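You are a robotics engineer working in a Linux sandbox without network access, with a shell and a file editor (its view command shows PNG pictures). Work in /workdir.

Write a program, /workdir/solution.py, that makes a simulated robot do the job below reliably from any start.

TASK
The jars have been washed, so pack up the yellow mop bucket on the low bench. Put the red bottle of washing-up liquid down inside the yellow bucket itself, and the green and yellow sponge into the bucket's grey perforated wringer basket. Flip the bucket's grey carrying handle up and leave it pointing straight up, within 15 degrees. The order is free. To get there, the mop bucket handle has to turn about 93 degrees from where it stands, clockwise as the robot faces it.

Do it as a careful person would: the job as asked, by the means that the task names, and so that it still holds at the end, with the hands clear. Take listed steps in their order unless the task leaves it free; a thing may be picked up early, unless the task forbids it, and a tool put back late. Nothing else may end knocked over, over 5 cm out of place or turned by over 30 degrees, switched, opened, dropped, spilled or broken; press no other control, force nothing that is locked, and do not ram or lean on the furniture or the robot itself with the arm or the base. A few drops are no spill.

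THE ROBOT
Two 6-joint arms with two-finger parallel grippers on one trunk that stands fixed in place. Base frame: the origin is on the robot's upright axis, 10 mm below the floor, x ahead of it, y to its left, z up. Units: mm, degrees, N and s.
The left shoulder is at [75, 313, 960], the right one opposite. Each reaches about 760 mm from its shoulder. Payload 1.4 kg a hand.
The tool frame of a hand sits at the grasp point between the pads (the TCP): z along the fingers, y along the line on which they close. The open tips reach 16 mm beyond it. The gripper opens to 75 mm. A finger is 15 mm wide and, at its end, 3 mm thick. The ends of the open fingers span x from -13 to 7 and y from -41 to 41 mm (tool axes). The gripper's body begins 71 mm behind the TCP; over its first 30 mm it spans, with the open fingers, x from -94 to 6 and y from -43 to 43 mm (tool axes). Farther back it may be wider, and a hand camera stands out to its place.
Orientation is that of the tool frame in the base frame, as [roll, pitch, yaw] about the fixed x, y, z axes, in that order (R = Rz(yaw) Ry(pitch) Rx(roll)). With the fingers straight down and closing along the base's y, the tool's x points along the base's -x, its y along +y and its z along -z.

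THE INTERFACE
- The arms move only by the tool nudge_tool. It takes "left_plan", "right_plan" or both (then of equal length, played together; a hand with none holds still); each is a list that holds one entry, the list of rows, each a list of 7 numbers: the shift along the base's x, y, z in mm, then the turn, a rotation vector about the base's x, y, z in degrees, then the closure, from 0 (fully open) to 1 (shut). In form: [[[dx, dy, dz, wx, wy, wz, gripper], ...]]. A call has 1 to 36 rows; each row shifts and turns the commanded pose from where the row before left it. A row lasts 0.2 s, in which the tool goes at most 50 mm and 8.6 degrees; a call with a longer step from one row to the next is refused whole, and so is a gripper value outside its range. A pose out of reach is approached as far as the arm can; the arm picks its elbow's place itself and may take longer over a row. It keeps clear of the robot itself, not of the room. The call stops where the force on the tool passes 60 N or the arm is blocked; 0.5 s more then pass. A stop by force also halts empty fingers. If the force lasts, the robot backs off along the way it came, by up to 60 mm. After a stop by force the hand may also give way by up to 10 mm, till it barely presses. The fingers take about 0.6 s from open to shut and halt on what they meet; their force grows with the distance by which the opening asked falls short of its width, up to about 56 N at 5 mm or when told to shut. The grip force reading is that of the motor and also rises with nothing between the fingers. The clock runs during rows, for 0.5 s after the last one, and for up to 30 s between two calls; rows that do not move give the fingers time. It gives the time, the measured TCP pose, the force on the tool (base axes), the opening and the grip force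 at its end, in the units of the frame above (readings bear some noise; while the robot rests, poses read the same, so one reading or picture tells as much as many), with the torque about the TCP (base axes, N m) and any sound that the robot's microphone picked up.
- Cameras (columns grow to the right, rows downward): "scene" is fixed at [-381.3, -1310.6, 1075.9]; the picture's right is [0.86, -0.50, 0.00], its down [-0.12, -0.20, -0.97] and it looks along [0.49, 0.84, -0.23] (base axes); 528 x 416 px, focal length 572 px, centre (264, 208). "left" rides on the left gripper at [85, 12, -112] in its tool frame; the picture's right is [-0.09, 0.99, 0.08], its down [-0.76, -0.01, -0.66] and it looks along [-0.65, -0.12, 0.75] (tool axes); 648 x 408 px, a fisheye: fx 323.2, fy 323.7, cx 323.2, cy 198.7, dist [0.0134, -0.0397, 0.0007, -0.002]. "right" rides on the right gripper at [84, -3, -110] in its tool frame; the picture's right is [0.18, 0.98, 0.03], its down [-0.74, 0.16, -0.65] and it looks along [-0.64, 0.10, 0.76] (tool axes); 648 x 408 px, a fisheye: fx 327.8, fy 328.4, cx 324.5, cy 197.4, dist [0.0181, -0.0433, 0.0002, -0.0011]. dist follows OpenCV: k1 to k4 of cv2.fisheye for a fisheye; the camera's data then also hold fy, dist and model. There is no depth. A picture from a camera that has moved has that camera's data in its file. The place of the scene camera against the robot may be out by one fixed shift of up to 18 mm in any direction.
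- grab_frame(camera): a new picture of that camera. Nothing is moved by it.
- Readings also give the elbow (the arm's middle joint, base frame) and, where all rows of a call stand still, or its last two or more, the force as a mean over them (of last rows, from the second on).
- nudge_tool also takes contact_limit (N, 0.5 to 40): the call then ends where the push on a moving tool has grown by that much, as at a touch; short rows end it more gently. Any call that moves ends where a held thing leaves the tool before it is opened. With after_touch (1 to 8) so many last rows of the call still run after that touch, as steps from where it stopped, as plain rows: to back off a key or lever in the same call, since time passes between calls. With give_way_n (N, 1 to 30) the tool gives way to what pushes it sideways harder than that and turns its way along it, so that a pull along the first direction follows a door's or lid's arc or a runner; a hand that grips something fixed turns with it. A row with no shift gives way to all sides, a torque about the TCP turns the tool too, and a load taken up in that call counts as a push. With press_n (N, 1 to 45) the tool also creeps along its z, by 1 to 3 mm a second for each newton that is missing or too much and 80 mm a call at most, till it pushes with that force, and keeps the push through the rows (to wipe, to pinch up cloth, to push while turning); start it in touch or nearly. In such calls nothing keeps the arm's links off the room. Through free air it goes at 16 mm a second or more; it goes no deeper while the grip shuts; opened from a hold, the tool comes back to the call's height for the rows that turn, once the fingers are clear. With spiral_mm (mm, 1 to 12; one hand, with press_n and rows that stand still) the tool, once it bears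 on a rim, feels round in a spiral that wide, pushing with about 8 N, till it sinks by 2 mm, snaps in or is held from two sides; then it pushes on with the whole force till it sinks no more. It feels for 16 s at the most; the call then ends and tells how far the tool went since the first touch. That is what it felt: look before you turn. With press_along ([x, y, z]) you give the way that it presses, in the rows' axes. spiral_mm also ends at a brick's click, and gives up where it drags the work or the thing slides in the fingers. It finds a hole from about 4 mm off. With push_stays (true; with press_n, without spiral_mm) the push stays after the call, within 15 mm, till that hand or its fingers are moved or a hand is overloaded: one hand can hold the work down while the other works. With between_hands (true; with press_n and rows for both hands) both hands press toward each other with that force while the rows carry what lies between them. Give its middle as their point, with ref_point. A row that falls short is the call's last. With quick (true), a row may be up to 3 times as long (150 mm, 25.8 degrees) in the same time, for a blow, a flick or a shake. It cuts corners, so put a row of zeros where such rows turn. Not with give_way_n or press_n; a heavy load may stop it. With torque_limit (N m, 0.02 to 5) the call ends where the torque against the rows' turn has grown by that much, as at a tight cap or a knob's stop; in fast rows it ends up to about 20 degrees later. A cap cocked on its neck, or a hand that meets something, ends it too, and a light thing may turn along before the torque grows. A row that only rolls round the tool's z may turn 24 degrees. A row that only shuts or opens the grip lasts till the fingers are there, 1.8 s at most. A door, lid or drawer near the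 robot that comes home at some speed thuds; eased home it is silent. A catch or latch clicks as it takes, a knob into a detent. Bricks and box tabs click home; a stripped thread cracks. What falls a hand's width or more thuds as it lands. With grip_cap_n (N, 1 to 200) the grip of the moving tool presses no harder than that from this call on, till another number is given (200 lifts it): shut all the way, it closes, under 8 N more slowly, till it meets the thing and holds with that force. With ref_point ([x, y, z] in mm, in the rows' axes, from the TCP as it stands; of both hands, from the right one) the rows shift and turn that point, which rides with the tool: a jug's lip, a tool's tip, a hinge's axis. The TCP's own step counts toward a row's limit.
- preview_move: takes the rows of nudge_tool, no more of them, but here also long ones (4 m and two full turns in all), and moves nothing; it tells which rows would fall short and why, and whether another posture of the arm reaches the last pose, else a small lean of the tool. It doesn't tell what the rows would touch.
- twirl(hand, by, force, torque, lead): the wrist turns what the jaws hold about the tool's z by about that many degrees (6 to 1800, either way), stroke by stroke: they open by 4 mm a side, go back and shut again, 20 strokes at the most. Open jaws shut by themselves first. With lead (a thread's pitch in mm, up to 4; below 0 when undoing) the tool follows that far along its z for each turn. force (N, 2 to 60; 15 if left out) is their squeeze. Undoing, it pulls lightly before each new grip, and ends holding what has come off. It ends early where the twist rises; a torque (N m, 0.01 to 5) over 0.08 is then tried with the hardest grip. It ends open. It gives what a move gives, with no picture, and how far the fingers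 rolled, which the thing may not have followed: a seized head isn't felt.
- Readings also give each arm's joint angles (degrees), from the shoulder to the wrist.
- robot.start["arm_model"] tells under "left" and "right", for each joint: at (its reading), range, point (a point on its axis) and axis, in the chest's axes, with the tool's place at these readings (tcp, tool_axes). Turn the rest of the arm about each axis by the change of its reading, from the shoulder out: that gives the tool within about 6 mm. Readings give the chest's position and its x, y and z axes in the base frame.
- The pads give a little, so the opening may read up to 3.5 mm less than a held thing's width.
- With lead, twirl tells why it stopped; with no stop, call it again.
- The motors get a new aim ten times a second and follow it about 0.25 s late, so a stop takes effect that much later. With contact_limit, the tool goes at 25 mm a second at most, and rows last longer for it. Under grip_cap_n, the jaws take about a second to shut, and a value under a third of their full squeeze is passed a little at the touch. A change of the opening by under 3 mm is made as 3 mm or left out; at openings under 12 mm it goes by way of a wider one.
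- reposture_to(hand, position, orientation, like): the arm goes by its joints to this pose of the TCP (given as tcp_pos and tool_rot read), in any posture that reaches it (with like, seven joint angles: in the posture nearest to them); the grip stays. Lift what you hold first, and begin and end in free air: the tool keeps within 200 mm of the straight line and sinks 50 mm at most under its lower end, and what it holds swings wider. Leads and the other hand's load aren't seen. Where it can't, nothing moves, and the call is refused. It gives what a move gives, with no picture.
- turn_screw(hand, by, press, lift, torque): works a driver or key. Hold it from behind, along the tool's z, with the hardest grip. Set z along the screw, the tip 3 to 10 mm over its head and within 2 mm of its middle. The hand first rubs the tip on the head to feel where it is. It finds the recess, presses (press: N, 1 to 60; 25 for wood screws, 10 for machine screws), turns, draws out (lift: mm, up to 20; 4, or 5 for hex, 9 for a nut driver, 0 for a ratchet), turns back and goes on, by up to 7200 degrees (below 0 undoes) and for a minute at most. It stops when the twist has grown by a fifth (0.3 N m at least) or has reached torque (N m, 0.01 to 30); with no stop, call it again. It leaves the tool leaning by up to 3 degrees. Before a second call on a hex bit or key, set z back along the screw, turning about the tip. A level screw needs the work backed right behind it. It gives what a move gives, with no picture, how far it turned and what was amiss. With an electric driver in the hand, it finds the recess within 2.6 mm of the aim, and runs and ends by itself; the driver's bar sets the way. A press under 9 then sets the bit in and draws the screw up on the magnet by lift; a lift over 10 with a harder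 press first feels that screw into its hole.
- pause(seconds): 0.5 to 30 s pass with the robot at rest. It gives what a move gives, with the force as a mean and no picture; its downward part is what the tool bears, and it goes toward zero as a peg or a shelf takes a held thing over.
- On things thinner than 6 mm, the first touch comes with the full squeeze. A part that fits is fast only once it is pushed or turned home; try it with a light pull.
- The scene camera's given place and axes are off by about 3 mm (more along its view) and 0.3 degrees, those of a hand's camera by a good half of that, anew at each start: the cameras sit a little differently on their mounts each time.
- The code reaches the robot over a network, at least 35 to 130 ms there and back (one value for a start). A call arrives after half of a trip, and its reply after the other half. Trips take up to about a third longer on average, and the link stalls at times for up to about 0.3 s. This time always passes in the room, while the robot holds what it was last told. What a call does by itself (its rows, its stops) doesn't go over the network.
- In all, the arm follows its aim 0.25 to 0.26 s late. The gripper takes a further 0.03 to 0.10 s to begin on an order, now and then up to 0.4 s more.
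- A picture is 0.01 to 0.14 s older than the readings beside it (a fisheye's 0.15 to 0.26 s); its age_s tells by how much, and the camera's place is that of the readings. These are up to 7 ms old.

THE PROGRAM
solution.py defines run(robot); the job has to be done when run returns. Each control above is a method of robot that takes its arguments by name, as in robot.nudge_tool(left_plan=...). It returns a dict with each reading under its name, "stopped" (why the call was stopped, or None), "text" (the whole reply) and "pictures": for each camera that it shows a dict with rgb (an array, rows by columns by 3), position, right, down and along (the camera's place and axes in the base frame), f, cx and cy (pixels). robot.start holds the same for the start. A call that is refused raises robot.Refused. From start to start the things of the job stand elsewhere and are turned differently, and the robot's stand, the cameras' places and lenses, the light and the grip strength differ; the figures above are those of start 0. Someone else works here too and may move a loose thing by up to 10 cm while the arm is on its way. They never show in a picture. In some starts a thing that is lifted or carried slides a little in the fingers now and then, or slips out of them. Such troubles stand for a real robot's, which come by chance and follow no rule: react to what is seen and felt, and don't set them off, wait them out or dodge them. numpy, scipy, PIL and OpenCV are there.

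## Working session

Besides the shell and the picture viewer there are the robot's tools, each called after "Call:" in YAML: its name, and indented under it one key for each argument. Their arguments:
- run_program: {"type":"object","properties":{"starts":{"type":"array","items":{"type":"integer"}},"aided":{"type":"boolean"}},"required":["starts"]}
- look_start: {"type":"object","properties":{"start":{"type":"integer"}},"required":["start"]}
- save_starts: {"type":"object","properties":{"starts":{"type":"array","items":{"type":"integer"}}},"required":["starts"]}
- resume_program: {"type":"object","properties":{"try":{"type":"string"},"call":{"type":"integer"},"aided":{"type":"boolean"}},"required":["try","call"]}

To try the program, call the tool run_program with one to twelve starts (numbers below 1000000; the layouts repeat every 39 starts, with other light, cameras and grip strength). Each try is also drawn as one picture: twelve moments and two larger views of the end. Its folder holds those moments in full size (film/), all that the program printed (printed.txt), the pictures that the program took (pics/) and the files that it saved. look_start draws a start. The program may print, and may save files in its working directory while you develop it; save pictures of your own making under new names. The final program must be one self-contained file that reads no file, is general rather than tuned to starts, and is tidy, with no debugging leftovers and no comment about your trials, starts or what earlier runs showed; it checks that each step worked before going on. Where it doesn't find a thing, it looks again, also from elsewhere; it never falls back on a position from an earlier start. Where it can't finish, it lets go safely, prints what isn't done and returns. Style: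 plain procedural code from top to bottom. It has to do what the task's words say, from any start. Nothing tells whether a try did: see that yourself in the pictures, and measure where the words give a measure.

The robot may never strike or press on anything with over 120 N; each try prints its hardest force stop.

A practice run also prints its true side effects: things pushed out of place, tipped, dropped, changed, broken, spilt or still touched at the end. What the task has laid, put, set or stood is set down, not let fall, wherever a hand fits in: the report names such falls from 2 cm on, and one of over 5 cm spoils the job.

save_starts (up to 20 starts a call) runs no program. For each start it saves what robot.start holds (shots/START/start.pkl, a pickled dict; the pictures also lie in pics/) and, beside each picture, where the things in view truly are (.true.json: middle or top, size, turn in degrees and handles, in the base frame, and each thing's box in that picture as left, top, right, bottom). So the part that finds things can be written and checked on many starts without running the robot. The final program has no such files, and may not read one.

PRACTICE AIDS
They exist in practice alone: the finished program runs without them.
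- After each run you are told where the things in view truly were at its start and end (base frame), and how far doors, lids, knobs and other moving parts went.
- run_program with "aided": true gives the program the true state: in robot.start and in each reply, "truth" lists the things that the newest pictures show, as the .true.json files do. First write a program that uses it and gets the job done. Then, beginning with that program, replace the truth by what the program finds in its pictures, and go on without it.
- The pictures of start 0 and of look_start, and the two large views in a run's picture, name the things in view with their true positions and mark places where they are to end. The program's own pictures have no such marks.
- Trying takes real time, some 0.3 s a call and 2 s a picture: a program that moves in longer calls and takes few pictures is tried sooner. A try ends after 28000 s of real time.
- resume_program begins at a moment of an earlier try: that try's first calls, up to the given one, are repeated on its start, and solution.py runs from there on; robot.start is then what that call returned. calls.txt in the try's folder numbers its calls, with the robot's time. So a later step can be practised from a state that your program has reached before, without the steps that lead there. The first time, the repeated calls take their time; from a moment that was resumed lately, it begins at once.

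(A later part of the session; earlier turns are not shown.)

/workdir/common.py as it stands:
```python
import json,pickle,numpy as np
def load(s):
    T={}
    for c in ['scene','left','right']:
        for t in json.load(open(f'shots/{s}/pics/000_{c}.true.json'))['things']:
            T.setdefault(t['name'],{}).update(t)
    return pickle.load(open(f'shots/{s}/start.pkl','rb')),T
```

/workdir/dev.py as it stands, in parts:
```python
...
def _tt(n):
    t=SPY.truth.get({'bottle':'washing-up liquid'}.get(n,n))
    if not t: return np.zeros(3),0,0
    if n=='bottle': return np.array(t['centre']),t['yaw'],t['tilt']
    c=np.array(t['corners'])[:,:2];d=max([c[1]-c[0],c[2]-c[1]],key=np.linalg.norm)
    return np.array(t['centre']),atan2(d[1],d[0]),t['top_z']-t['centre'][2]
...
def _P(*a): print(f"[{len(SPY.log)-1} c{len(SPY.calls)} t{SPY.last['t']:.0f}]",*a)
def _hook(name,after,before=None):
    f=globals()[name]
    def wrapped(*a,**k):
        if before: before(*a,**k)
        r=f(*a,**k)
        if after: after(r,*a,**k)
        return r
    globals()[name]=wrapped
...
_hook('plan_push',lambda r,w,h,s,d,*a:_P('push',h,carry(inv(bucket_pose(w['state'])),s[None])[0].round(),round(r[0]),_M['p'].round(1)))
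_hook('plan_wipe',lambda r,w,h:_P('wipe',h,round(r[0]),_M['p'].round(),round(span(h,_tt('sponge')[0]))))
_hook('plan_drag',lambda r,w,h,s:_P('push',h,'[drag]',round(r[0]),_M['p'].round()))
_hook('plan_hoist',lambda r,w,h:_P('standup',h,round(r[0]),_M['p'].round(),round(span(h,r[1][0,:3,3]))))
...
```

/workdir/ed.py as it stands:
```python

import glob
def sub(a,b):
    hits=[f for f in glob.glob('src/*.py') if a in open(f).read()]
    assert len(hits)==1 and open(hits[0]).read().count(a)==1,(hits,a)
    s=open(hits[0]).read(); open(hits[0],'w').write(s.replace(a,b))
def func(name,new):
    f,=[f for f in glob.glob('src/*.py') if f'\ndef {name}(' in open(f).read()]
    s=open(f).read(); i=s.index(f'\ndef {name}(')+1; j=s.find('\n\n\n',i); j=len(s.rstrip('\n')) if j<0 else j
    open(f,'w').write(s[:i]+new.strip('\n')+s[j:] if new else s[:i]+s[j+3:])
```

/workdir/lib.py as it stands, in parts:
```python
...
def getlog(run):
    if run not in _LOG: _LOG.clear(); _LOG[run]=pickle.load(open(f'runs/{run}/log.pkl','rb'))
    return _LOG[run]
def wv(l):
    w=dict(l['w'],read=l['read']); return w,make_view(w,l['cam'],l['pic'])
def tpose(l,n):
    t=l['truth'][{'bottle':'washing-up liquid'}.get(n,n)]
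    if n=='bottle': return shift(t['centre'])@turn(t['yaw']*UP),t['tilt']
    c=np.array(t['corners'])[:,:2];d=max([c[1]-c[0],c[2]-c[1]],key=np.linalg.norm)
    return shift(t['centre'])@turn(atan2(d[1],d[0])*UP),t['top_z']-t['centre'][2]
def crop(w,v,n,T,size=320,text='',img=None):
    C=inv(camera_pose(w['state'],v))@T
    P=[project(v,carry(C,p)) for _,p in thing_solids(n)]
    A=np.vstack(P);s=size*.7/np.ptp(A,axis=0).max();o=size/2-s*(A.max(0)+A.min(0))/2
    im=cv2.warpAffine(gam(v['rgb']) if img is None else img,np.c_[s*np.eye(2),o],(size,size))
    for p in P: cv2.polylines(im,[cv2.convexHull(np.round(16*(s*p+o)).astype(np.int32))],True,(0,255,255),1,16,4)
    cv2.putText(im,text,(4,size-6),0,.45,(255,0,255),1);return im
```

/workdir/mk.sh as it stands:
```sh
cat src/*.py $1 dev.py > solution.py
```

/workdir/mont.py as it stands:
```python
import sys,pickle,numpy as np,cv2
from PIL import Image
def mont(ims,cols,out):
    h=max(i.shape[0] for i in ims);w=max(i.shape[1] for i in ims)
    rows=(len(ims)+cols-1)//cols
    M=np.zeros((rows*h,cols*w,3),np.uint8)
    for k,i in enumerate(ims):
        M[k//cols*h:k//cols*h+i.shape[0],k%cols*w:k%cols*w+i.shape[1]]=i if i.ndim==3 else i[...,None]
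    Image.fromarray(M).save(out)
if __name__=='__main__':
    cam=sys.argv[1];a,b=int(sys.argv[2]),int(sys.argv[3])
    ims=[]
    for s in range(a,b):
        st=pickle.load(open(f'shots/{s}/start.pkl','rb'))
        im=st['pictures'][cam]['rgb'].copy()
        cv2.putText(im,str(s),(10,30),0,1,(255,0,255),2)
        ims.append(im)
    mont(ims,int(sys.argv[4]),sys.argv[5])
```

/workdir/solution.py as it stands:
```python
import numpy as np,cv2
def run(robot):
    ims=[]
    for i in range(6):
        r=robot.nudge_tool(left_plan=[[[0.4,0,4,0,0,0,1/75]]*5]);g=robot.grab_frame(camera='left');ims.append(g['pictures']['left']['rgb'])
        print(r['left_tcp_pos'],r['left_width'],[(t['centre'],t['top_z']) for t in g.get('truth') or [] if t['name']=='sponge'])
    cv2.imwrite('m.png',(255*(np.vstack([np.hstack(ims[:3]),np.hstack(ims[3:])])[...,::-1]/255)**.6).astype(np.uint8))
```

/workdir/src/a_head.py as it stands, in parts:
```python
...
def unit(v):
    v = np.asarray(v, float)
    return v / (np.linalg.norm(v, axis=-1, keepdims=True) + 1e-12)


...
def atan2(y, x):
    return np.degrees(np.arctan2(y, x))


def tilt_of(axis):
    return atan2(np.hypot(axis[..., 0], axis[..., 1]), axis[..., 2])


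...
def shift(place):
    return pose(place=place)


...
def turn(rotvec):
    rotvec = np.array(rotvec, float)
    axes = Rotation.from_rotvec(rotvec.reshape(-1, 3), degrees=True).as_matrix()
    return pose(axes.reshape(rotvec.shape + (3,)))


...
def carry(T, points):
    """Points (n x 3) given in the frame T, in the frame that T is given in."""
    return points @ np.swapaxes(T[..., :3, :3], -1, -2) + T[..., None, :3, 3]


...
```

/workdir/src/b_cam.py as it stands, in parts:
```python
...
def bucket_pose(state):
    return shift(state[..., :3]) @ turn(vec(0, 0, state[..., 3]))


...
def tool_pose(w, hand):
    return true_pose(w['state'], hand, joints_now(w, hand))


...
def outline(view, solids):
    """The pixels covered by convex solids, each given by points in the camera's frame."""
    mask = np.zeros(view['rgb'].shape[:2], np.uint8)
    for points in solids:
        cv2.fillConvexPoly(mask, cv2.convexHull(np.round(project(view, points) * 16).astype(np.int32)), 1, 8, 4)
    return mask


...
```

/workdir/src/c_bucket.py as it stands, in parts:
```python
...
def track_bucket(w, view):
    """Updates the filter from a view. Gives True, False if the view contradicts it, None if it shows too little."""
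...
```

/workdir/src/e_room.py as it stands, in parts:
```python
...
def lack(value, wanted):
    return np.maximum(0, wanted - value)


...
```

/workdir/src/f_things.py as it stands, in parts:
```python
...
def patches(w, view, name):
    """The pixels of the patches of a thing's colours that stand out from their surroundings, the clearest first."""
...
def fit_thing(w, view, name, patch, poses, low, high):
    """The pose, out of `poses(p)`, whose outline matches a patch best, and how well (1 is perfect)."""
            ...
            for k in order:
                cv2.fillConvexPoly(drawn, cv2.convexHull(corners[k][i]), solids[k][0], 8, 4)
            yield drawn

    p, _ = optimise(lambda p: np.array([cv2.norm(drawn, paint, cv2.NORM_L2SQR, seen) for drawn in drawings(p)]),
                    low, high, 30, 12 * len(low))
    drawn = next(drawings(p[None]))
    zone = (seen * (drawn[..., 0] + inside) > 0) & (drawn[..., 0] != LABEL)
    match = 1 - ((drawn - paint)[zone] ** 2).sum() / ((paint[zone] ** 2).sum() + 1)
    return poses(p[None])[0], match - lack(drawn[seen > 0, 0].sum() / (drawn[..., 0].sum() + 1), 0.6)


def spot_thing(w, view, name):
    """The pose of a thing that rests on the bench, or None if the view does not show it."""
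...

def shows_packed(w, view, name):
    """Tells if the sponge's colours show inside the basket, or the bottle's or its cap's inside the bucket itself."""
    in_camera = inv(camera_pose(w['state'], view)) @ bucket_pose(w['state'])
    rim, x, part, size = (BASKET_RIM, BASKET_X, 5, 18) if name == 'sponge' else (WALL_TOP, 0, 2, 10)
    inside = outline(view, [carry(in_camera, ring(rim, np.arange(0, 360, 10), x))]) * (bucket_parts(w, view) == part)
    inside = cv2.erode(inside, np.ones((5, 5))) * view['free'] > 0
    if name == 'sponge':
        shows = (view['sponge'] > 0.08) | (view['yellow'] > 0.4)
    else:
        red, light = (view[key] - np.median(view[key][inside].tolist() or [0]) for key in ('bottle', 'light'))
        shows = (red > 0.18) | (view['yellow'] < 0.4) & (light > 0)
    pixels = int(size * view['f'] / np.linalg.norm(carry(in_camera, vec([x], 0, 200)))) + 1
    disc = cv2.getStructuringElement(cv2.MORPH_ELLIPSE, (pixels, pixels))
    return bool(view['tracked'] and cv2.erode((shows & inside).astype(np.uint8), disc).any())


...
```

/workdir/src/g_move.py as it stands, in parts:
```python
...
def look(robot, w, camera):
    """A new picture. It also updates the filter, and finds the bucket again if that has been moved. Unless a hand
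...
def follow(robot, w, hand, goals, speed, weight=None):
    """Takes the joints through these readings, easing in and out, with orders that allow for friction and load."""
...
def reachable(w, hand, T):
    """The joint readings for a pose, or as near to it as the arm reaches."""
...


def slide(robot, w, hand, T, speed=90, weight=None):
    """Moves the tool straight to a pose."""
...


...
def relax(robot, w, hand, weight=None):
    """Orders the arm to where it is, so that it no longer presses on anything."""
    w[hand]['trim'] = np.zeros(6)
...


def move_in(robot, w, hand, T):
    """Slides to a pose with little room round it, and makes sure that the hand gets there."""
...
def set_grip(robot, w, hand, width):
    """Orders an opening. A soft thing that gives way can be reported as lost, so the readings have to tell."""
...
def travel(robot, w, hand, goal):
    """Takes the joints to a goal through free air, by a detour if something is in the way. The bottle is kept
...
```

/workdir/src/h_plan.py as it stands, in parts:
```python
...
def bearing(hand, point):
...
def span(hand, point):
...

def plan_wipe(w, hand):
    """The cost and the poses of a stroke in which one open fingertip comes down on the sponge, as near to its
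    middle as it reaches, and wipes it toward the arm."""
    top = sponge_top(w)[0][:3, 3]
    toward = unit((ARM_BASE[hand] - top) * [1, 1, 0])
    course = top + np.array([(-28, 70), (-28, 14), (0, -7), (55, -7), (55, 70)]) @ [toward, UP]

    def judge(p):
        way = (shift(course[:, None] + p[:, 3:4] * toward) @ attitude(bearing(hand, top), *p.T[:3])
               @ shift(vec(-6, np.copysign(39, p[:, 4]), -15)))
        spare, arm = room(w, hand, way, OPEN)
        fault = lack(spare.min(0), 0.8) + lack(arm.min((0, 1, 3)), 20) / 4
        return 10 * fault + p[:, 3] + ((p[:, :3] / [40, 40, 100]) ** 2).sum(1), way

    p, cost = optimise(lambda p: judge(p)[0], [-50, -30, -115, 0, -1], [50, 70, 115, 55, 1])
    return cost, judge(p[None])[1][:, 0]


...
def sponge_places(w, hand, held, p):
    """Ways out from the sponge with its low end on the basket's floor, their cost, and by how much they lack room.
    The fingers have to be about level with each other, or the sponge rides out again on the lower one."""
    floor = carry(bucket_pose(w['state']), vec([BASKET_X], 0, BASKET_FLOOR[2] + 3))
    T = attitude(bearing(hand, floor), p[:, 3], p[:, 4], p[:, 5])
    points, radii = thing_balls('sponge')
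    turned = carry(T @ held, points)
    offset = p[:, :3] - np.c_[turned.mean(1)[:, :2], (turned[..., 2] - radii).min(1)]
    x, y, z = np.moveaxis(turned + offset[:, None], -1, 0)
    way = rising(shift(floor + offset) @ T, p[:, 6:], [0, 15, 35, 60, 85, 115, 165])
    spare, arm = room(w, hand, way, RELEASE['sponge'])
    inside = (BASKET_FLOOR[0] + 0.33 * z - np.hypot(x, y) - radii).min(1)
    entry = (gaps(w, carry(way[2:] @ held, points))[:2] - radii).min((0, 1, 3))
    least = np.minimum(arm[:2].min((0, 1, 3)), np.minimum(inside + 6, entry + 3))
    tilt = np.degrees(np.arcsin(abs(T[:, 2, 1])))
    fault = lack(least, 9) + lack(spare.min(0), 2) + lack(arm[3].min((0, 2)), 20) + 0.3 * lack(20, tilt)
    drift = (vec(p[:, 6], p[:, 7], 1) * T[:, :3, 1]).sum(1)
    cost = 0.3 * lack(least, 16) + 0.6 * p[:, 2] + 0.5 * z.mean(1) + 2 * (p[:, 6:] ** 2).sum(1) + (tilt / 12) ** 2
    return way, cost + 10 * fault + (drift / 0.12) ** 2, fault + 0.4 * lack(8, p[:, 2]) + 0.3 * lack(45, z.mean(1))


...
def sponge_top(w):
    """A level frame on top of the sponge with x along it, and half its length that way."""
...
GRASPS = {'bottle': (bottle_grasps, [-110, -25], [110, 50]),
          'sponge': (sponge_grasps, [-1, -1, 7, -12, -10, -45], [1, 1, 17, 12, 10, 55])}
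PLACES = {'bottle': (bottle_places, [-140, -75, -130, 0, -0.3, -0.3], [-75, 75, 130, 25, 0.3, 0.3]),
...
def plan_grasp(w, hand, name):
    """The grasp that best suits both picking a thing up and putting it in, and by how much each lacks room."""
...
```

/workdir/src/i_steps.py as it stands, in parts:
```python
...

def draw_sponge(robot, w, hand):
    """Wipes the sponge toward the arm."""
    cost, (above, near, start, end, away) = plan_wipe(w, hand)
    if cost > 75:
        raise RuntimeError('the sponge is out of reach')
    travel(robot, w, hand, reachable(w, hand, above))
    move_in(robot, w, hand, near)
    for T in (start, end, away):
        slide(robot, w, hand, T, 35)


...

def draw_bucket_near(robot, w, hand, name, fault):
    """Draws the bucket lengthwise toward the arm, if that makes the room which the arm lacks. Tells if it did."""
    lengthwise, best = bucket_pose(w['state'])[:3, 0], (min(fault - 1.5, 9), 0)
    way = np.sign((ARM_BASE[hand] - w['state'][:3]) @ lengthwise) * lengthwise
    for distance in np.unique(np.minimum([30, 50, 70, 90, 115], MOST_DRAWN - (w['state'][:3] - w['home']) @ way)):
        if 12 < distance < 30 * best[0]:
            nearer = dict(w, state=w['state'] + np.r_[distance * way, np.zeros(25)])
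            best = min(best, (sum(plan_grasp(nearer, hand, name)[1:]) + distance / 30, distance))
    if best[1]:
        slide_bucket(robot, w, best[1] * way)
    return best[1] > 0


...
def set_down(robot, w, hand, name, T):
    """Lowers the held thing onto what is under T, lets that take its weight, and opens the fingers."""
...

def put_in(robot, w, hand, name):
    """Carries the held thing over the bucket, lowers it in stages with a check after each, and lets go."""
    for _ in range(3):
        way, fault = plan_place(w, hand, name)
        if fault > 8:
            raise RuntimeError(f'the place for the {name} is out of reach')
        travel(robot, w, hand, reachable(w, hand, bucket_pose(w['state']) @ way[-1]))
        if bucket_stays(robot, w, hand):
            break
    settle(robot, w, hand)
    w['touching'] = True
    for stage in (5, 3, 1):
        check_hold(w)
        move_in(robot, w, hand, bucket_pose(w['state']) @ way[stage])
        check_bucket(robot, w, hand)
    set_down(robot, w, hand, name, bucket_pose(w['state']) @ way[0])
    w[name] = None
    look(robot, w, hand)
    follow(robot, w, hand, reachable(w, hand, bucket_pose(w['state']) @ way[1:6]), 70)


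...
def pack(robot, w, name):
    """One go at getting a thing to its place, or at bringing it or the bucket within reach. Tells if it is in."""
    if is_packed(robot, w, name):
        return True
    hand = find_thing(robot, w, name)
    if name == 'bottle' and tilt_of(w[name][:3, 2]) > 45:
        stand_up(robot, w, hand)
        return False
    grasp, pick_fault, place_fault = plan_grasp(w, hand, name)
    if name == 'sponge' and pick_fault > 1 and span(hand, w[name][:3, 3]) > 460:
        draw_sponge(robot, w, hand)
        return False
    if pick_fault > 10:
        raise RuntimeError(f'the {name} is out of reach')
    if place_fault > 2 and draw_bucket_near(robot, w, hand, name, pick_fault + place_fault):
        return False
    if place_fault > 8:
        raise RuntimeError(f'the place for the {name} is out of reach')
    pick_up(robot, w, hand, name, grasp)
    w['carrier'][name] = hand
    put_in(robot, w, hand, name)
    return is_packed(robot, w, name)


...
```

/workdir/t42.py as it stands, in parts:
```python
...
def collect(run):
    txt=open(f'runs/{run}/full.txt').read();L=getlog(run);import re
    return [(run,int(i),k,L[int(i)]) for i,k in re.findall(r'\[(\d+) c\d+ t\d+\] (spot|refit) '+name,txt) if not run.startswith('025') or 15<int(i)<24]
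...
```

View /workdir/runs/040_start89/m.png

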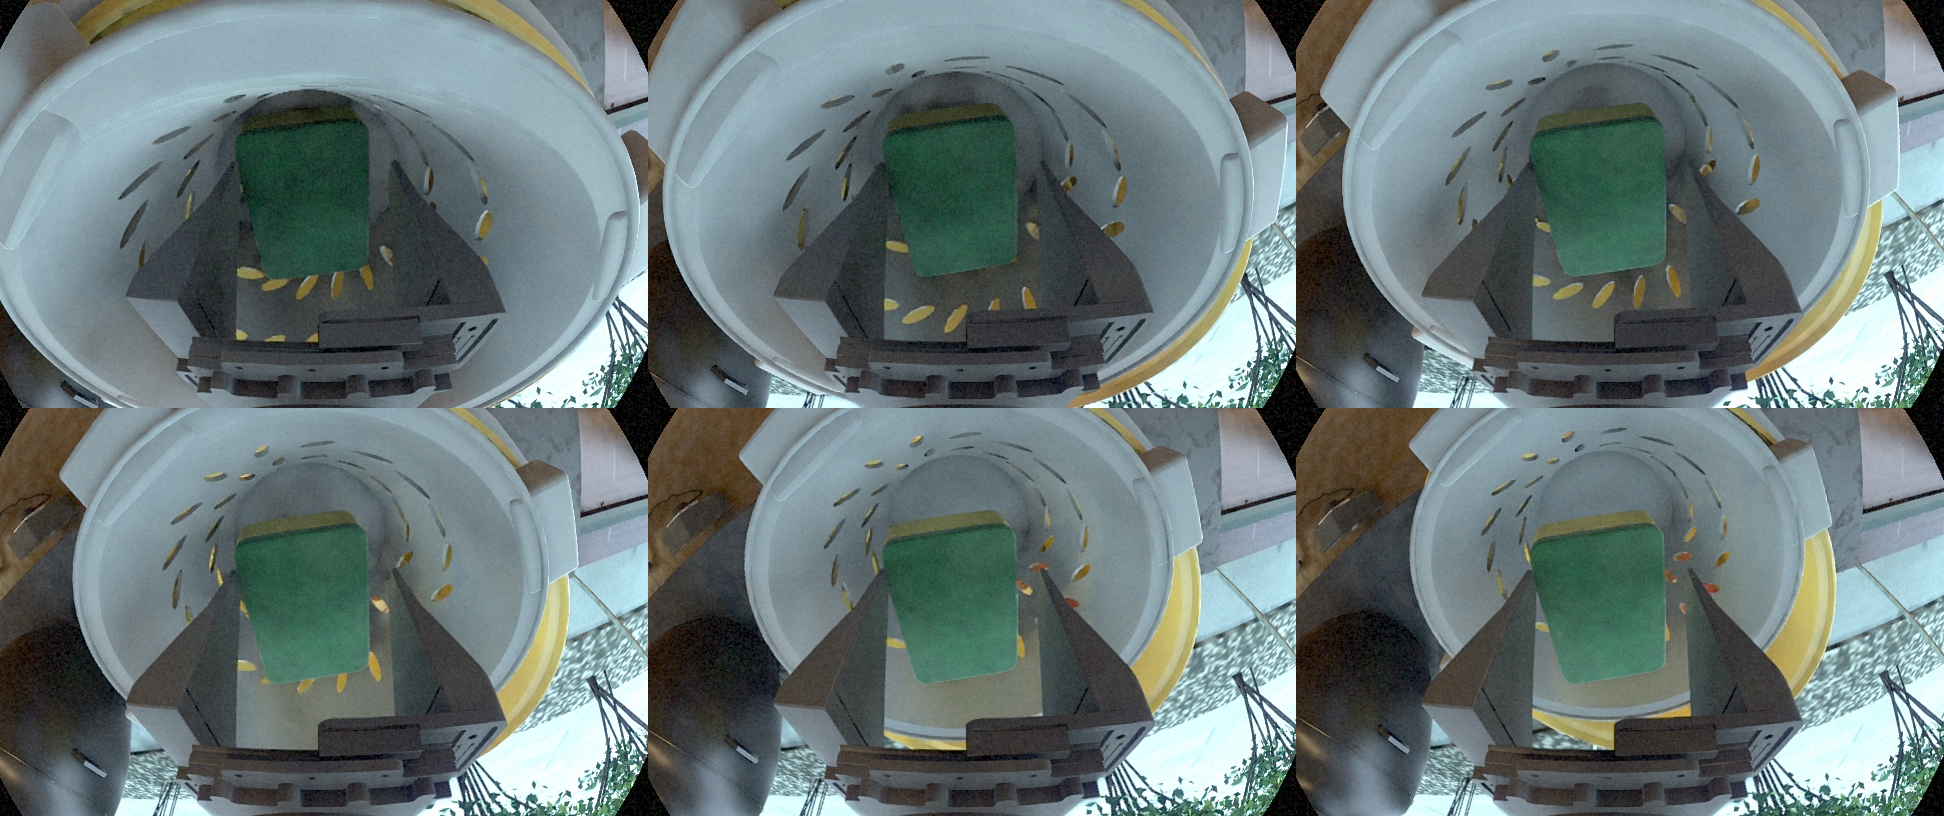

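```bash
cd /workdir; export OMP_NUM_THREADS=1 OPENBLAS_NUM_THREADS=1; cat > e10.py <<'E'
from ed import *
sub("[-1, -1, 7, -12, -10, -45]","[-1, -1, 11, -12, -10, -45]")
E
python e10.py; cat > t47.py <<'E'
from lib import *
from multiprocessing import Pool
l=getlog('039_start50')[32];w,v=wv(l);h='left';S=w['sponge'];print(S[:3,3],w['jar'],atan2(S[1,0],S[0,0]),w['state'][:4])
to=unit((ARM_BASE[h]-S[:3,3])*[1,1,0])
def f(a):
    d=a[0]*turn(a[1]*UP)[:3,:3]@to;t=time.time()
    T,pf,qf=plan_grasp(dict(w,sponge=shift(d)@S),h,'sponge');return f"{a} {pf:.1f} {qf:.1f} {(inv(T)@shift(d)@S)[:3,3].round()}"
if __name__=='__main__':
    R=Pool(2).map(f,[(r,a) for r in(30,60,90,120) for a in(0,30,60)])
    for i in range(0,12,3): print(*R[i:i+3],sep=' | ')
E
python t47.py; cat > t44.py <<'E'
from lib import *
import lib
L=getlog('039_start88')
f=lib.fit_thing
def g(*a):
    r=f(*a);print('   ',len(a[3]),(r[0][:3,3]-P).round(),round(tilt_of(r[0][:3,2])),round(r[1],2),end='');return r
lib.fit_thing=g
ims=[]
for i in (47,48):
    w,v=wv(L[i]);track_bucket(w,v);P=tpose(L[i],'sponge')[0][:3,3]
    print(i,[(len(p),p.mean(0).round()) for p in patches(w,v,'sponge')][:4])
    spot_thing(w,v,'sponge');print()
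    if i==47:
        for y in(95,108,120,128,140): print(v['rgb'][y-2:y+3,330:335].mean((0,1)),v['sponge'][y,332].round(2),v['yellow'][y,332].round(2))
E
python t44.py
```

```text
[525.37 143.36 394.24] [824.    14.   376.89] -40.462905056784415 [367.43 389.38 375.24 236.69]
(30, 0) 6.3 11.5 [ 26.   4. -10.] | (30, 30) 1.9 4.7 [17.  3. -6.] | (30, 60) 0.5 0.0 [ 1. -0.  4.]
(60, 0) 5.7 12.4 [27.  4. -6.] | (60, 30) 0.0 0.0 [-4. -1.  5.] | (60, 60) 0.0 0.0 [-9. -1.  7.]
(90, 0) 5.4 14.3 [28.  4. -2.] | (90, 30) 0.0 0.0 [-18.  -2.   6.] | (90, 60) 0.0 0.0 [-15.  -0.   8.]
(120, 0) 8.2 11.5 [28.  4.  2.] | (120, 30) 0.0 0.0 [-19.  -1.   6.] | (120, 60) 0.0 0.0 [-15.  -0.   7.]
47 [(1451, array([336., 120.])), (1247, array([ 40., 342.])), (3327, array([333., 139.])), (288, array([ 69., 342.]))]
    1451 [ 23.  -3. -15.] 0 -0.07    1451 [11. -5. -1.] 90 0.68    1451 [ 22.  -3. -16.] 180 0.67    1451 [-6. -7. 14.] 90 0.47    3327 [ 24.  -4. -15.] 0 0.1    3327 [14. -3. -1.] 90 0.68    3327 [ 23.  -3. -16.] 180 0.65    3327 [-3. -8. 14.] 90 0.5    3273 [ 23. -10. -15.] 0 0.21    3273 [15. -7. -1.] 90 0.64    3273 [ 23.  -3. -16.] 180 0.64    3273 [-4. -6. 14.] 90 0.5
[32.52 35.4  16.88] 0.05 0.58
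[35.52 38.68 19.2 ] 0.06 0.55
[28.84 73.2  52.68] 0.31 0.0
[132.24 128.04  57.6 ] -0.03 0.85
[170.12 171.28  81.52] 0.01 0.8
48 [(4705, array([ 51., 327.])), (313, array([301., 109.])), (2254, array([611., 349.])), (705, array([299., 118.]))]
    313 [ 20.  -6. -16.] 0 -0.4    313 [12. -6. -2.] 90 0.61    313 [ 18.  -6. -17.] 180 0.51    313 [  3. -11.  13.] 90 0.47    705 [ 21. -12. -16.] 0 0.08    705 [13. -5. -2.] 90 0.71    705 [ 19.  -6. -17.] 180 0.52    705 [ 4. -3. 13.] 90 0.59    353 [ 20. -13. -16.] 0 0.09    353 [11. -4. -2.] 90 0.73    353 [ 20.  -5. -17.] 180 0.54    353 [ 5. -3. 13.] 90 0.63
```

```bash
cd /workdir; export OMP_NUM_THREADS=1 OPENBLAS_NUM_THREADS=1; cat > e10.py <<'E'
from ed import *
sub("""    match = 1 - ((drawn - paint)[zone] ** 2).sum() / ((paint[zone] ** 2).sum() + 1)
""","""    in_warm_light = (drawn[..., 0] == 1) & (paint[..., 1] > 0.3)  # where the sponge's green can pass for its yellow
    misses = ((drawn - paint) ** 2).sum(-1) * np.where(in_warm_light, 0.3, 1)
    match = 1 - misses[zone].sum() / ((paint[zone] ** 2).sum() + 1)
""")
sub("""def shows_packed(""","""def sponge_coloured(view):
    return (view['sponge'] > 0.08) | (view['yellow'] > 0.4)


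def sponge_comes_along(before, after):
    \"\"\"Tells if the sponge shows in the same place between the fingers in two views.\"\"\"
    between = vec(*np.meshgrid([-45, 45], [-35, 35], [-30, 45])).reshape(-1, 3)
    zone = outline(after, [carry(inv(after['mount']), between)]) * after['free']
    first, second = (cv2.morphologyEx(sponge_coloured(view) * zone, cv2.MORPH_OPEN, np.ones((15, 15))) > 0
                     for view in (before, after))
    return (first & second).sum() > 0.75 * (first | second).sum() + 200


def shows_packed(""")
sub("shows = (view['sponge'] > 0.08) | (view['yellow'] > 0.4)","shows = sponge_coloured(view)")
sub("[0, 15, 35, 60, 85, 115, 165]","[0, 15, 42, 63, 85, 115, 165]")
sub("""    set_down(robot, w, hand, name, bucket_pose(w['state']) @ way[0])
    w[name] = None
    look(robot, w, hand)
    follow(robot, w, hand, reachable(w, hand, bucket_pose(w['state']) @ way[1:6]), 70)
""","""    leave_in(robot, w, hand, name, bucket_pose(w['state']) @ way)
""")
sub("""def put_in(robot""","""def leave_in(robot, w, hand, name, way):
    \"\"\"Sets the held thing down and draws the fingers out along a way. A sponge that comes along, wedged between
    them, is squared by a new grip and set down again.\"\"\"
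    for go in range(3):
        set_down(robot, w, hand, name, shift(4 * go * UP) @ way[0])
        w[name] = None
        relax(robot, w, hand)
        out, views = shift((way - way[0])[:, :3, 3]) @ tool_pose(w, hand), []
        for T in out[1:3]:
            slide(robot, w, hand, T, 60)
            views.append(look(robot, w, hand))
        if name == 'bottle' or go == 2 or not sponge_comes_along(*views):
            break
        slide(robot, w, hand, way[1], 60)
        set_grip(robot, w, hand, 51)
    follow(robot, w, hand, reachable(w, hand, way[3:6]), 70)


def put_in(robot""")
sub("""def plan_wipe(w, hand):
    \"\"\"The cost and the poses of a stroke in which one open fingertip comes down on the sponge, as near to its
    middle as it reaches, and wipes it toward the arm.\"\"\"
    top = sponge_top(w)[0][:3, 3]
    toward = unit((ARM_BASE[hand] - top) * [1, 1, 0])
    course = top + np.array([(-28, 70), (-28, 14), (0, -7), (55, -7), (55, 70)]) @ [toward, UP]
""","""def plan_wipe(w, hand, stroke):
    \"\"\"The cost and the poses of a wipe in which one open fingertip comes down on the sponge, as near to its
    middle as it reaches, and takes it along by a stroke.\"\"\"
    top = sponge_top(w)[0][:3, 3]
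    toward = unit((ARM_BASE[hand] - top) * [1, 1, 0])
    course = top + np.array([(-28, 0, 70), (-28, 0, 14), (0, 0, -7), (0, 1, -7), (0, 1, 70)]) @ [toward, stroke, UP]
""")
func('draw_sponge','''
def draw_sponge_near(robot, w, hand, fault):
    """Wipes a far-off sponge toward the arm, the way that leaves the most room to take it. Tells if it did."""
    if span(hand, w['sponge'][:3, 3]) < 440:
        return False
    options = []
    for aside in (0, -35, 35):
        heading = bearing(hand, w['sponge'][:3, 3]) + aside
        stroke = -55 * vec(cos(heading), sin(heading), 0)
        cost, way = plan_wipe(w, hand, stroke)
        faults = plan_grasp(dict(w, sponge=shift(stroke) @ w['sponge']), hand, 'sponge')[1:]
        options.append((sum(faults) + abs(aside) / 70 + lack(75, cost), way))
    least, (above, near, *wipe) = min(options, key=lambda entry: entry[0])
    if least > fault - 1:
        return False
    travel(robot, w, hand, reachable(w, hand, above))
    move_in(robot, w, hand, near)
    for T in wipe:
        slide(robot, w, hand, T, 35)
    return True
''')
sub("""    if name == 'sponge' and pick_fault > 1 and span(hand, w[name][:3, 3]) > 460:
        draw_sponge(robot, w, hand)
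        return False
""","""    fault = pick_fault + place_fault
    if name == 'sponge' and fault > 1 and draw_sponge_near(robot, w, hand, fault):
        return False
""")
sub("draw_bucket_near(robot, w, hand, name, pick_fault + place_fault)","draw_bucket_near(robot, w, hand, name, fault)")
s=open('dev.py').read().replace("lambda r,w,h:_P('wipe'","lambda r,w,h,s:_P('wipe'").replace("_hook('plan_drag'","""def _iou(r,a,b):
    z=outline(b,[carry(inv(b['mount']),vec(*np.meshgrid([-45,45],[-35,35],[-30,45])).reshape(-1,3))])*b['free']
    f,s=(cv2.morphologyEx(sponge_coloured(v)*z,cv2.MORPH_OPEN,np.ones((15,15)))>0 for v in(a,b));_P('along',r,f.sum(),s.sum(),round((f&s).sum()/((f|s).sum()+1),2),'z',round(_tt('sponge')[0][2]-SPY.w['state'][2]))
_hook('sponge_comes_along',_iou)
_hook('plan_drag'""")
open('dev.py','w').write(s)
E
python e10.py; python t44.py | cut -c1-420 | grep -v '^\['; python t42.py sponge | cut -c1-200; sh mk.sh
```

```text
47 [(1451, array([336., 120.])), (1247, array([ 40., 342.])), (3327, array([333., 139.])), (288, array([ 69., 342.]))]
    1451 [ 23.  -3. -15.] 0 0.52    1451 [11. -5. -1.] 90 0.76    1451 [ 22.  -3. -16.] 180 0.68    1451 [-6. -7. 14.] 90 0.53    3327 [ 24.  -4. -15.] 0 0.6    3327 [14. -3. -1.] 90 0.73    3327 [ 23.  -3. -16.] 180 0.65    3327 [-3. -8. 14.] 90 0.53    3273 [ 23. -10. -15.] 0 0.65    3273 [15. -7. -1.] 90 0.67    3273 [ 23.  -3. -16.] 180 0.65    3273 [-4. -6. 14.] 90 0.54
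48 [(4705, array([ 51., 327.])), (313, array([301., 109.])), (2254, array([611., 349.])), (705, array([299., 118.]))]
    313 [ 20.  -6. -16.] 0 0.22    313 [12. -6. -2.] 90 0.71    313 [ 18.  -6. -17.] 180 0.52    313 [  3. -11.  13.] 90 0.54    705 [ 21. -12. -16.] 0 0.48    705 [13. -5. -2.] 90 0.87    705 [ 19.  -6. -17.] 180 0.52    705 [ 4. -3. 13.] 90 0.6
far 1 sd [0. 0. 0. 0.] max [1.07 6.59 1.06 1.27] match [0.95 0.95 0.95] none [('023_33', 27, -9.0)]
near 47 sd [3.91 2.69 2.45 0.88] max [15.47  6.39  8.04  2.85] match [0.92 0.94 0.97] none []
refit 56 sd [6.31 5.78 3.64 0.99] max [20.7  14.51 10.41  2.34] match [0.93 0.95 0.99] none []
```

Call:
run_program:
  starts: [88,89,166,50,127,128]
  aided: true

```text
start 88: the program ran to its end; ended at 1349 s after 433 calls; force stops 0; side effects: none; picture: runs/041_start88/film.png
truly, at the start (base frame, mm): washing-up liquid middle [534.0, 383.0, 496.0], turned 71.0 degrees; mop bucket top [640.0, 171.0, 388.0], turned -169.0 degrees; sponge middle [612.0, -180.0, 400.0]; mop bucket top [487.0, 141.0, 541.0], turned -169.0 degrees; mop bucket handle middle [533.0, 245.0, 625.0], turned to 93.0 degrees (shut 93.0, open -93.0)
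truly, at the end (base frame, mm): washing-up liquid middle [661.0, 167.0, 500.0], turned 109.0 degrees; mop bucket top [631.0, 168.0, 388.0], turned -170.0 degrees; sponge middle [567.0, -187.0, 416.0]; mop bucket top [478.0, 140.0, 541.0], turned -170.0 degrees; mop bucket handle middle [541.0, 155.0, 723.0], turned to 2.0 degrees (shut 93.0, open -93.0); jar lid middle [557.0, -482.0, 801.0], turned -105.0 degrees
truly, parts that move: mop bucket handle turns from 93 (shut) to -93 (open) degrees: 93 at the start, 2 to 93 on the way, 2 at the end
Mishap: the hand is caught on something
Mishap: stopped in row 11 (left hand): the held thing left the tool; the commanded pose is
Mishap: the sponge is not to be seen on the bench
Mishap: the sponge is not to be seen on the bench
Mishap: the sponge is not to be seen on the bench
Mishap: the sponge is not to be seen on the bench
Mishap: the sponge is not to be seen on the bench
Not done: putting the sponge in.

start 89: the program ran to its end; ended at 313 s after 142 calls; force stops 0; side effects: none; picture: runs/041_start89/film.png
truly, at the start (base frame, mm): washing-up liquid middle [46.0, 557.0, 487.0], turned -70.0 degrees; mop bucket top [418.0, 464.0, 378.0], turned -123.0 degrees; sponge middle [585.0, 127.0, 390.0]; mop bucket top [334.0, 334.0, 531.0], turned -123.0 degrees; mop bucket handle middle [291.0, 438.0, 615.0], turned to 93.0 degrees (shut 93.0, open -93.0)
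truly, at the end (base frame, mm): washing-up liquid middle [419.0, 488.0, 491.0], turned -37.0 degrees; mop bucket top [418.0, 463.0, 378.0], turned -123.0 degrees; sponge middle [337.0, 328.0, 547.0]; mop bucket top [335.0, 333.0, 531.0], turned -123.0 degrees; mop bucket handle middle [369.0, 388.0, 713.0], turned to 0.5 degrees (shut 93.0, open -93.0)
truly, parts that move: mop bucket handle turns from 93 (shut) to -93 (open) degrees: 93 at the start, 0.5 to 93 on the way, 0.5 at the end
Done: the bucket is packed and its handle is up.

start 166: the program ran to its end; ended at 1053 s after 308 calls; force stops 0; side effects: none; picture: runs/041_start166/film.png
truly, at the start (base frame, mm): washing-up liquid middle [534.0, 383.0, 496.0], turned 71.0 degrees; mop bucket top [640.0, 171.0, 388.0], turned -169.0 degrees; sponge middle [612.0, -180.0, 400.0]; mop bucket top [487.0, 141.0, 541.0], turned -169.0 degrees; mop bucket handle middle [533.0, 245.0, 625.0], turned to 93.0 degrees (shut 93.0, open -93.0)
truly, at the end (base frame, mm): washing-up liquid middle [660.0, 191.0, 500.0], turned 126.0 degrees; mop bucket top [640.0, 171.0, 388.0], turned -169.0 degrees; sponge middle [571.0, -188.0, 416.0]; mop bucket top [487.0, 141.0, 541.0], turned -169.0 degrees; mop bucket handle middle [551.0, 152.0, 723.0], turned to -1.2 degrees (shut 93.0, open -93.0); jar lid middle [557.0, -482.0, 801.0], turned -105.0 degrees
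truly, parts that move: mop bucket handle turns from 93 (shut) to -93 (open) degrees: 93 at the start, -1.2 to 93 on the way, -1.2 at the end
Mishap: the sponge is not to be seen on the bench
Mishap: the sponge is not to be seen on the bench
Mishap: the sponge is not to be seen on the bench
Mishap: the sponge is not to be seen on the bench
Mishap: the sponge is not to be seen on the bench
Not done: putting the sponge in.

start 50: the program ran to its end; ended at 359 s after 146 calls; force stops 0; side effects: none; picture: runs/041_start50/film.png
truly, at the start (base frame, mm): washing-up liquid middle [46.0, 557.0, 487.0], turned -70.0 degrees; mop bucket top [418.0, 464.0, 378.0], turned -123.0 degrees; sponge middle [585.0, 127.0, 390.0]; mop bucket top [334.0, 334.0, 531.0], turned -123.0 degrees; mop bucket handle middle [291.0, 438.0, 615.0], turned to 93.0 degrees (shut 93.0, open -93.0)
truly, at the end (base frame, mm): washing-up liquid middle [409.0, 483.0, 491.0], turned -14.0 degrees; sponge middle [335.0, 335.0, 547.0]; mop bucket top [340.0, 331.0, 531.0], turned -122.0 degrees; mop bucket handle middle [372.0, 387.0, 713.0], turned to 1.7 degrees (shut 93.0, open -93.0)
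truly, parts that move: mop bucket handle turns from 93 (shut) to -93 (open) degrees: 93 at the start, 1.7 to 93 on the way, 1.7 at the end
Done: the bucket is packed and its handle is up.

start 127: the program ran to its end; ended at 481 s after 199 calls; force stops 0; side effects: none; picture: runs/041_start127/film.png
truly, at the start (base frame, mm): washing-up liquid middle [534.0, 383.0, 496.0], turned 71.0 degrees; mop bucket top [640.0, 171.0, 388.0], turned -169.0 degrees; sponge middle [612.0, -180.0, 400.0]; mop bucket top [487.0, 141.0, 541.0], turned -169.0 degrees; mop bucket handle middle [533.0, 245.0, 625.0], turned to 93.0 degrees (shut 93.0, open -93.0)
truly, at the end (base frame, mm): washing-up liquid middle [647.0, 169.0, 500.0], turned 112.0 degrees; mop bucket top [617.0, 160.0, 388.0], turned -169.0 degrees; sponge middle [471.0, 129.0, 557.0]; mop bucket top [464.0, 131.0, 541.0], turned -169.0 degrees; mop bucket handle middle [528.0, 144.0, 723.0], turned to 0.8 degrees (shut 93.0, open -93.0); jar lid middle [557.0, -482.0, 801.0], turned -105.0 degrees
truly, parts that move: mop bucket handle turns from 93 (shut) to -93 (open) degrees: 93 at the start, 0.8 to 93 on the way, 0.8 at the end
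Done: the bucket is packed and its handle is up.

start 128: the program ran to its end; ended at 158 s after 73 calls; force stops 0; side effects: none; picture: runs/041_start128/film.png
truly, at the start (base frame, mm): washing-up liquid middle [46.0, 557.0, 487.0], turned -70.0 degrees; mop bucket top [418.0, 464.0, 378.0], turned -123.0 degrees; sponge middle [585.0, 127.0, 390.0]; mop bucket top [334.0, 334.0, 531.0], turned -123.0 degrees; mop bucket handle middle [291.0, 438.0, 615.0], turned to 93.0 degrees (shut 93.0, open -93.0)
truly, at the end (base frame, mm): washing-up liquid middle [46.0, 557.0, 487.0], turned -70.0 degrees; mop bucket top [423.0, 463.0, 378.0], turned -124.0 degrees; sponge middle [585.0, 127.0, 390.0]; mop bucket top [336.0, 335.0, 531.0], turned -124.0 degrees; mop bucket handle middle [369.0, 391.0, 713.0], turned to 2.4 degrees (shut 93.0, open -93.0)
truly, parts that move: mop bucket handle turns from 93 (shut) to -93 (open) degrees: 93 at the start, 2.4 to 93 on the way, 2.4 at the end
Mishap: a pose is out of reach
! 39 left hand out of reach, approached as far as the arm can: row 2 (row 2: the arm would
Mishap: a pose is out of reach
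! 42 left hand out of reach, approached as far as the arm can: row 2 (row 2: the arm would
Mishap: a pose is out of reach
! 45 left hand out of reach, approached as far as the arm can: row 3 (row 3: the arm would
Mishap: a pose is out of reach
! 48 left hand out of reach, approached as far as the arm can: row 2 (row 2: the arm would
Mishap: a pose is out of reach
! 51 left hand out of reach, approached as far as the arm can: row 2 (row 2: the arm would
Mishap: a pose is out of reach
Not done: putting the bottle in, putting the sponge in.
```

```bash
cd /workdir; export OMP_NUM_THREADS=1 OPENBLAS_NUM_THREADS=1; sed -n 7,13p runs/041_start128/full.txt | sed 's/  */ /g' | cut -c1-260; grep -m2 '^!' runs/039_start128/full.txt | cut -c1-200; grep -l "out of reach, appr" runs/0[234]*/full.txt | tr '\n' ' '; python - <<'E'
import pickle,numpy as np
np.set_printoptions(suppress=True,precision=0)
C=pickle.load(open('runs/041_start128/calls.pkl','rb'))
for k in range(18,30):
    n,kw,r=C[k]
    if n!='grab_frame': print(k,n[:5],list(kw)[0],len(kw.get('left_plan',[[]])[0]),np.array(r['left_tcp_pos']),np.array(r['left_joint angles']),np.array(r['right_tcp_pos']))
E
cat > t48.py <<'E'
from lib import *
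ims=[]
for run,i in (('039_start88',47),('041_start166',38)):
    import re
    if run[:3]=='041': i=int(re.search(r'\[(\d+) [^\n]*spot sponge right None',open(f'runs/{run}/full.txt').read().split('wipe',1)[1]).group(1))
    L=getlog(run);w,v=wv(L[i]);track_bucket(w,v);P=tpose(L[i],'sponge')[0][:3,3]
    p=patches(w,v,'sponge')[0];rest=shift((w['state'][2]+33)*UP)@turn([90,0,0])
    T,m=fit_thing(w,v,'sponge',p,lambda p:shift(p*[1,1,0])@turn(p*UP)@rest,[*P[:2]-60,-180],[*P[:2]+60,180])
    ims+=[crop(w,v,'sponge',T,260,f'{m:.2f}'),crop(w,v,'sponge',T,260,img=(255*np.clip(np.dstack([v['yellow'],3*v['sponge'],0*v['yellow']]),0,1)).astype(np.uint8))]
cv2.imwrite('v/a.png',np.hstack(ims)[...,::-1])
E
python t48.py; grep -h along runs/041*/full.txt
```

```text
! 23 left hand out of reach, approached as far as the arm can: row 21 (row 21: the arm would meet the robot's body; short by 32.0 mm and 4.0 degrees)
Mishap: a pose is out of reach
! 26 left hand out of reach, approached as far as the arm can: row 5 (row 5: the arm would meet the robot's body; short by 3.0 mm and 5.0 degrees)
Mishap: a pose is out of reach
! 29 left hand out of reach, approached as far as the arm can: row 4 (row 4: the arm would meet the robot's body; short by 2.0 mm and 3.0 degrees)
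Mishap: a pose is out of reach
! 32 left hand out of reach, approached as far as the arm can: row 3 (row 3: the arm would meet the robot's body; short by 3.0 mm and 3.0 degrees)
! 7 left hand out of reach, approached as far as the arm can: row 8 (row 8: the arm would meet the robot's body; short by 17.0 mm and 4.0 degrees)
runs/020_start12/full.txt runs/020_start8/full.txt runs/021_start12/full.txt runs/039_start128/full.txt runs/041_start128/full.txt 18 nudge right_plan 0 [ 285.  458. 1067.] [-35. -10.   0.  95.  70.  90.  -0.] [305. 291. 823.]
21 nudge right_plan 0 [ 285.  458. 1067.] [-35. -10.   0.  95.  70.  90.  -0.] [ 284. -456. 1067.]
22 nudge right_plan 0 [ 285.  458. 1067.] [-35. -10.   0.  95.  70.  90.  -0.] [ 283. -458. 1067.]
23 nudge left_plan 36 [184. 420. 863.] [-42.  21.   0. 119.  68. 100.  31.] [ 283. -458. 1066.]
24 repos hand 0 [184. 420. 863.] [-42.  21.   0. 119.  68. 100.  31.] [ 283. -458. 1066.]
26 nudge left_plan 20 [181. 422. 860.] [-45.  26.   0. 115.  71.  98.  28.] [ 283. -458. 1066.]
27 repos hand 0 [181. 422. 860.] [-45.  26.   0. 115.  71.  98.  28.] [ 283. -458. 1066.]
29 nudge left_plan 22 [181. 422. 860.] [-45.  26.   0. 115.  71.  98.  28.] [ 283. -458. 1066.]
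[62 c174 t421] along False 30604 7116 0.23 z 179
[50 c122 t309] along False 20468 17016 0.64 z 191
[52 c118 t256] along False 29619 16018 0.46 z 171
```

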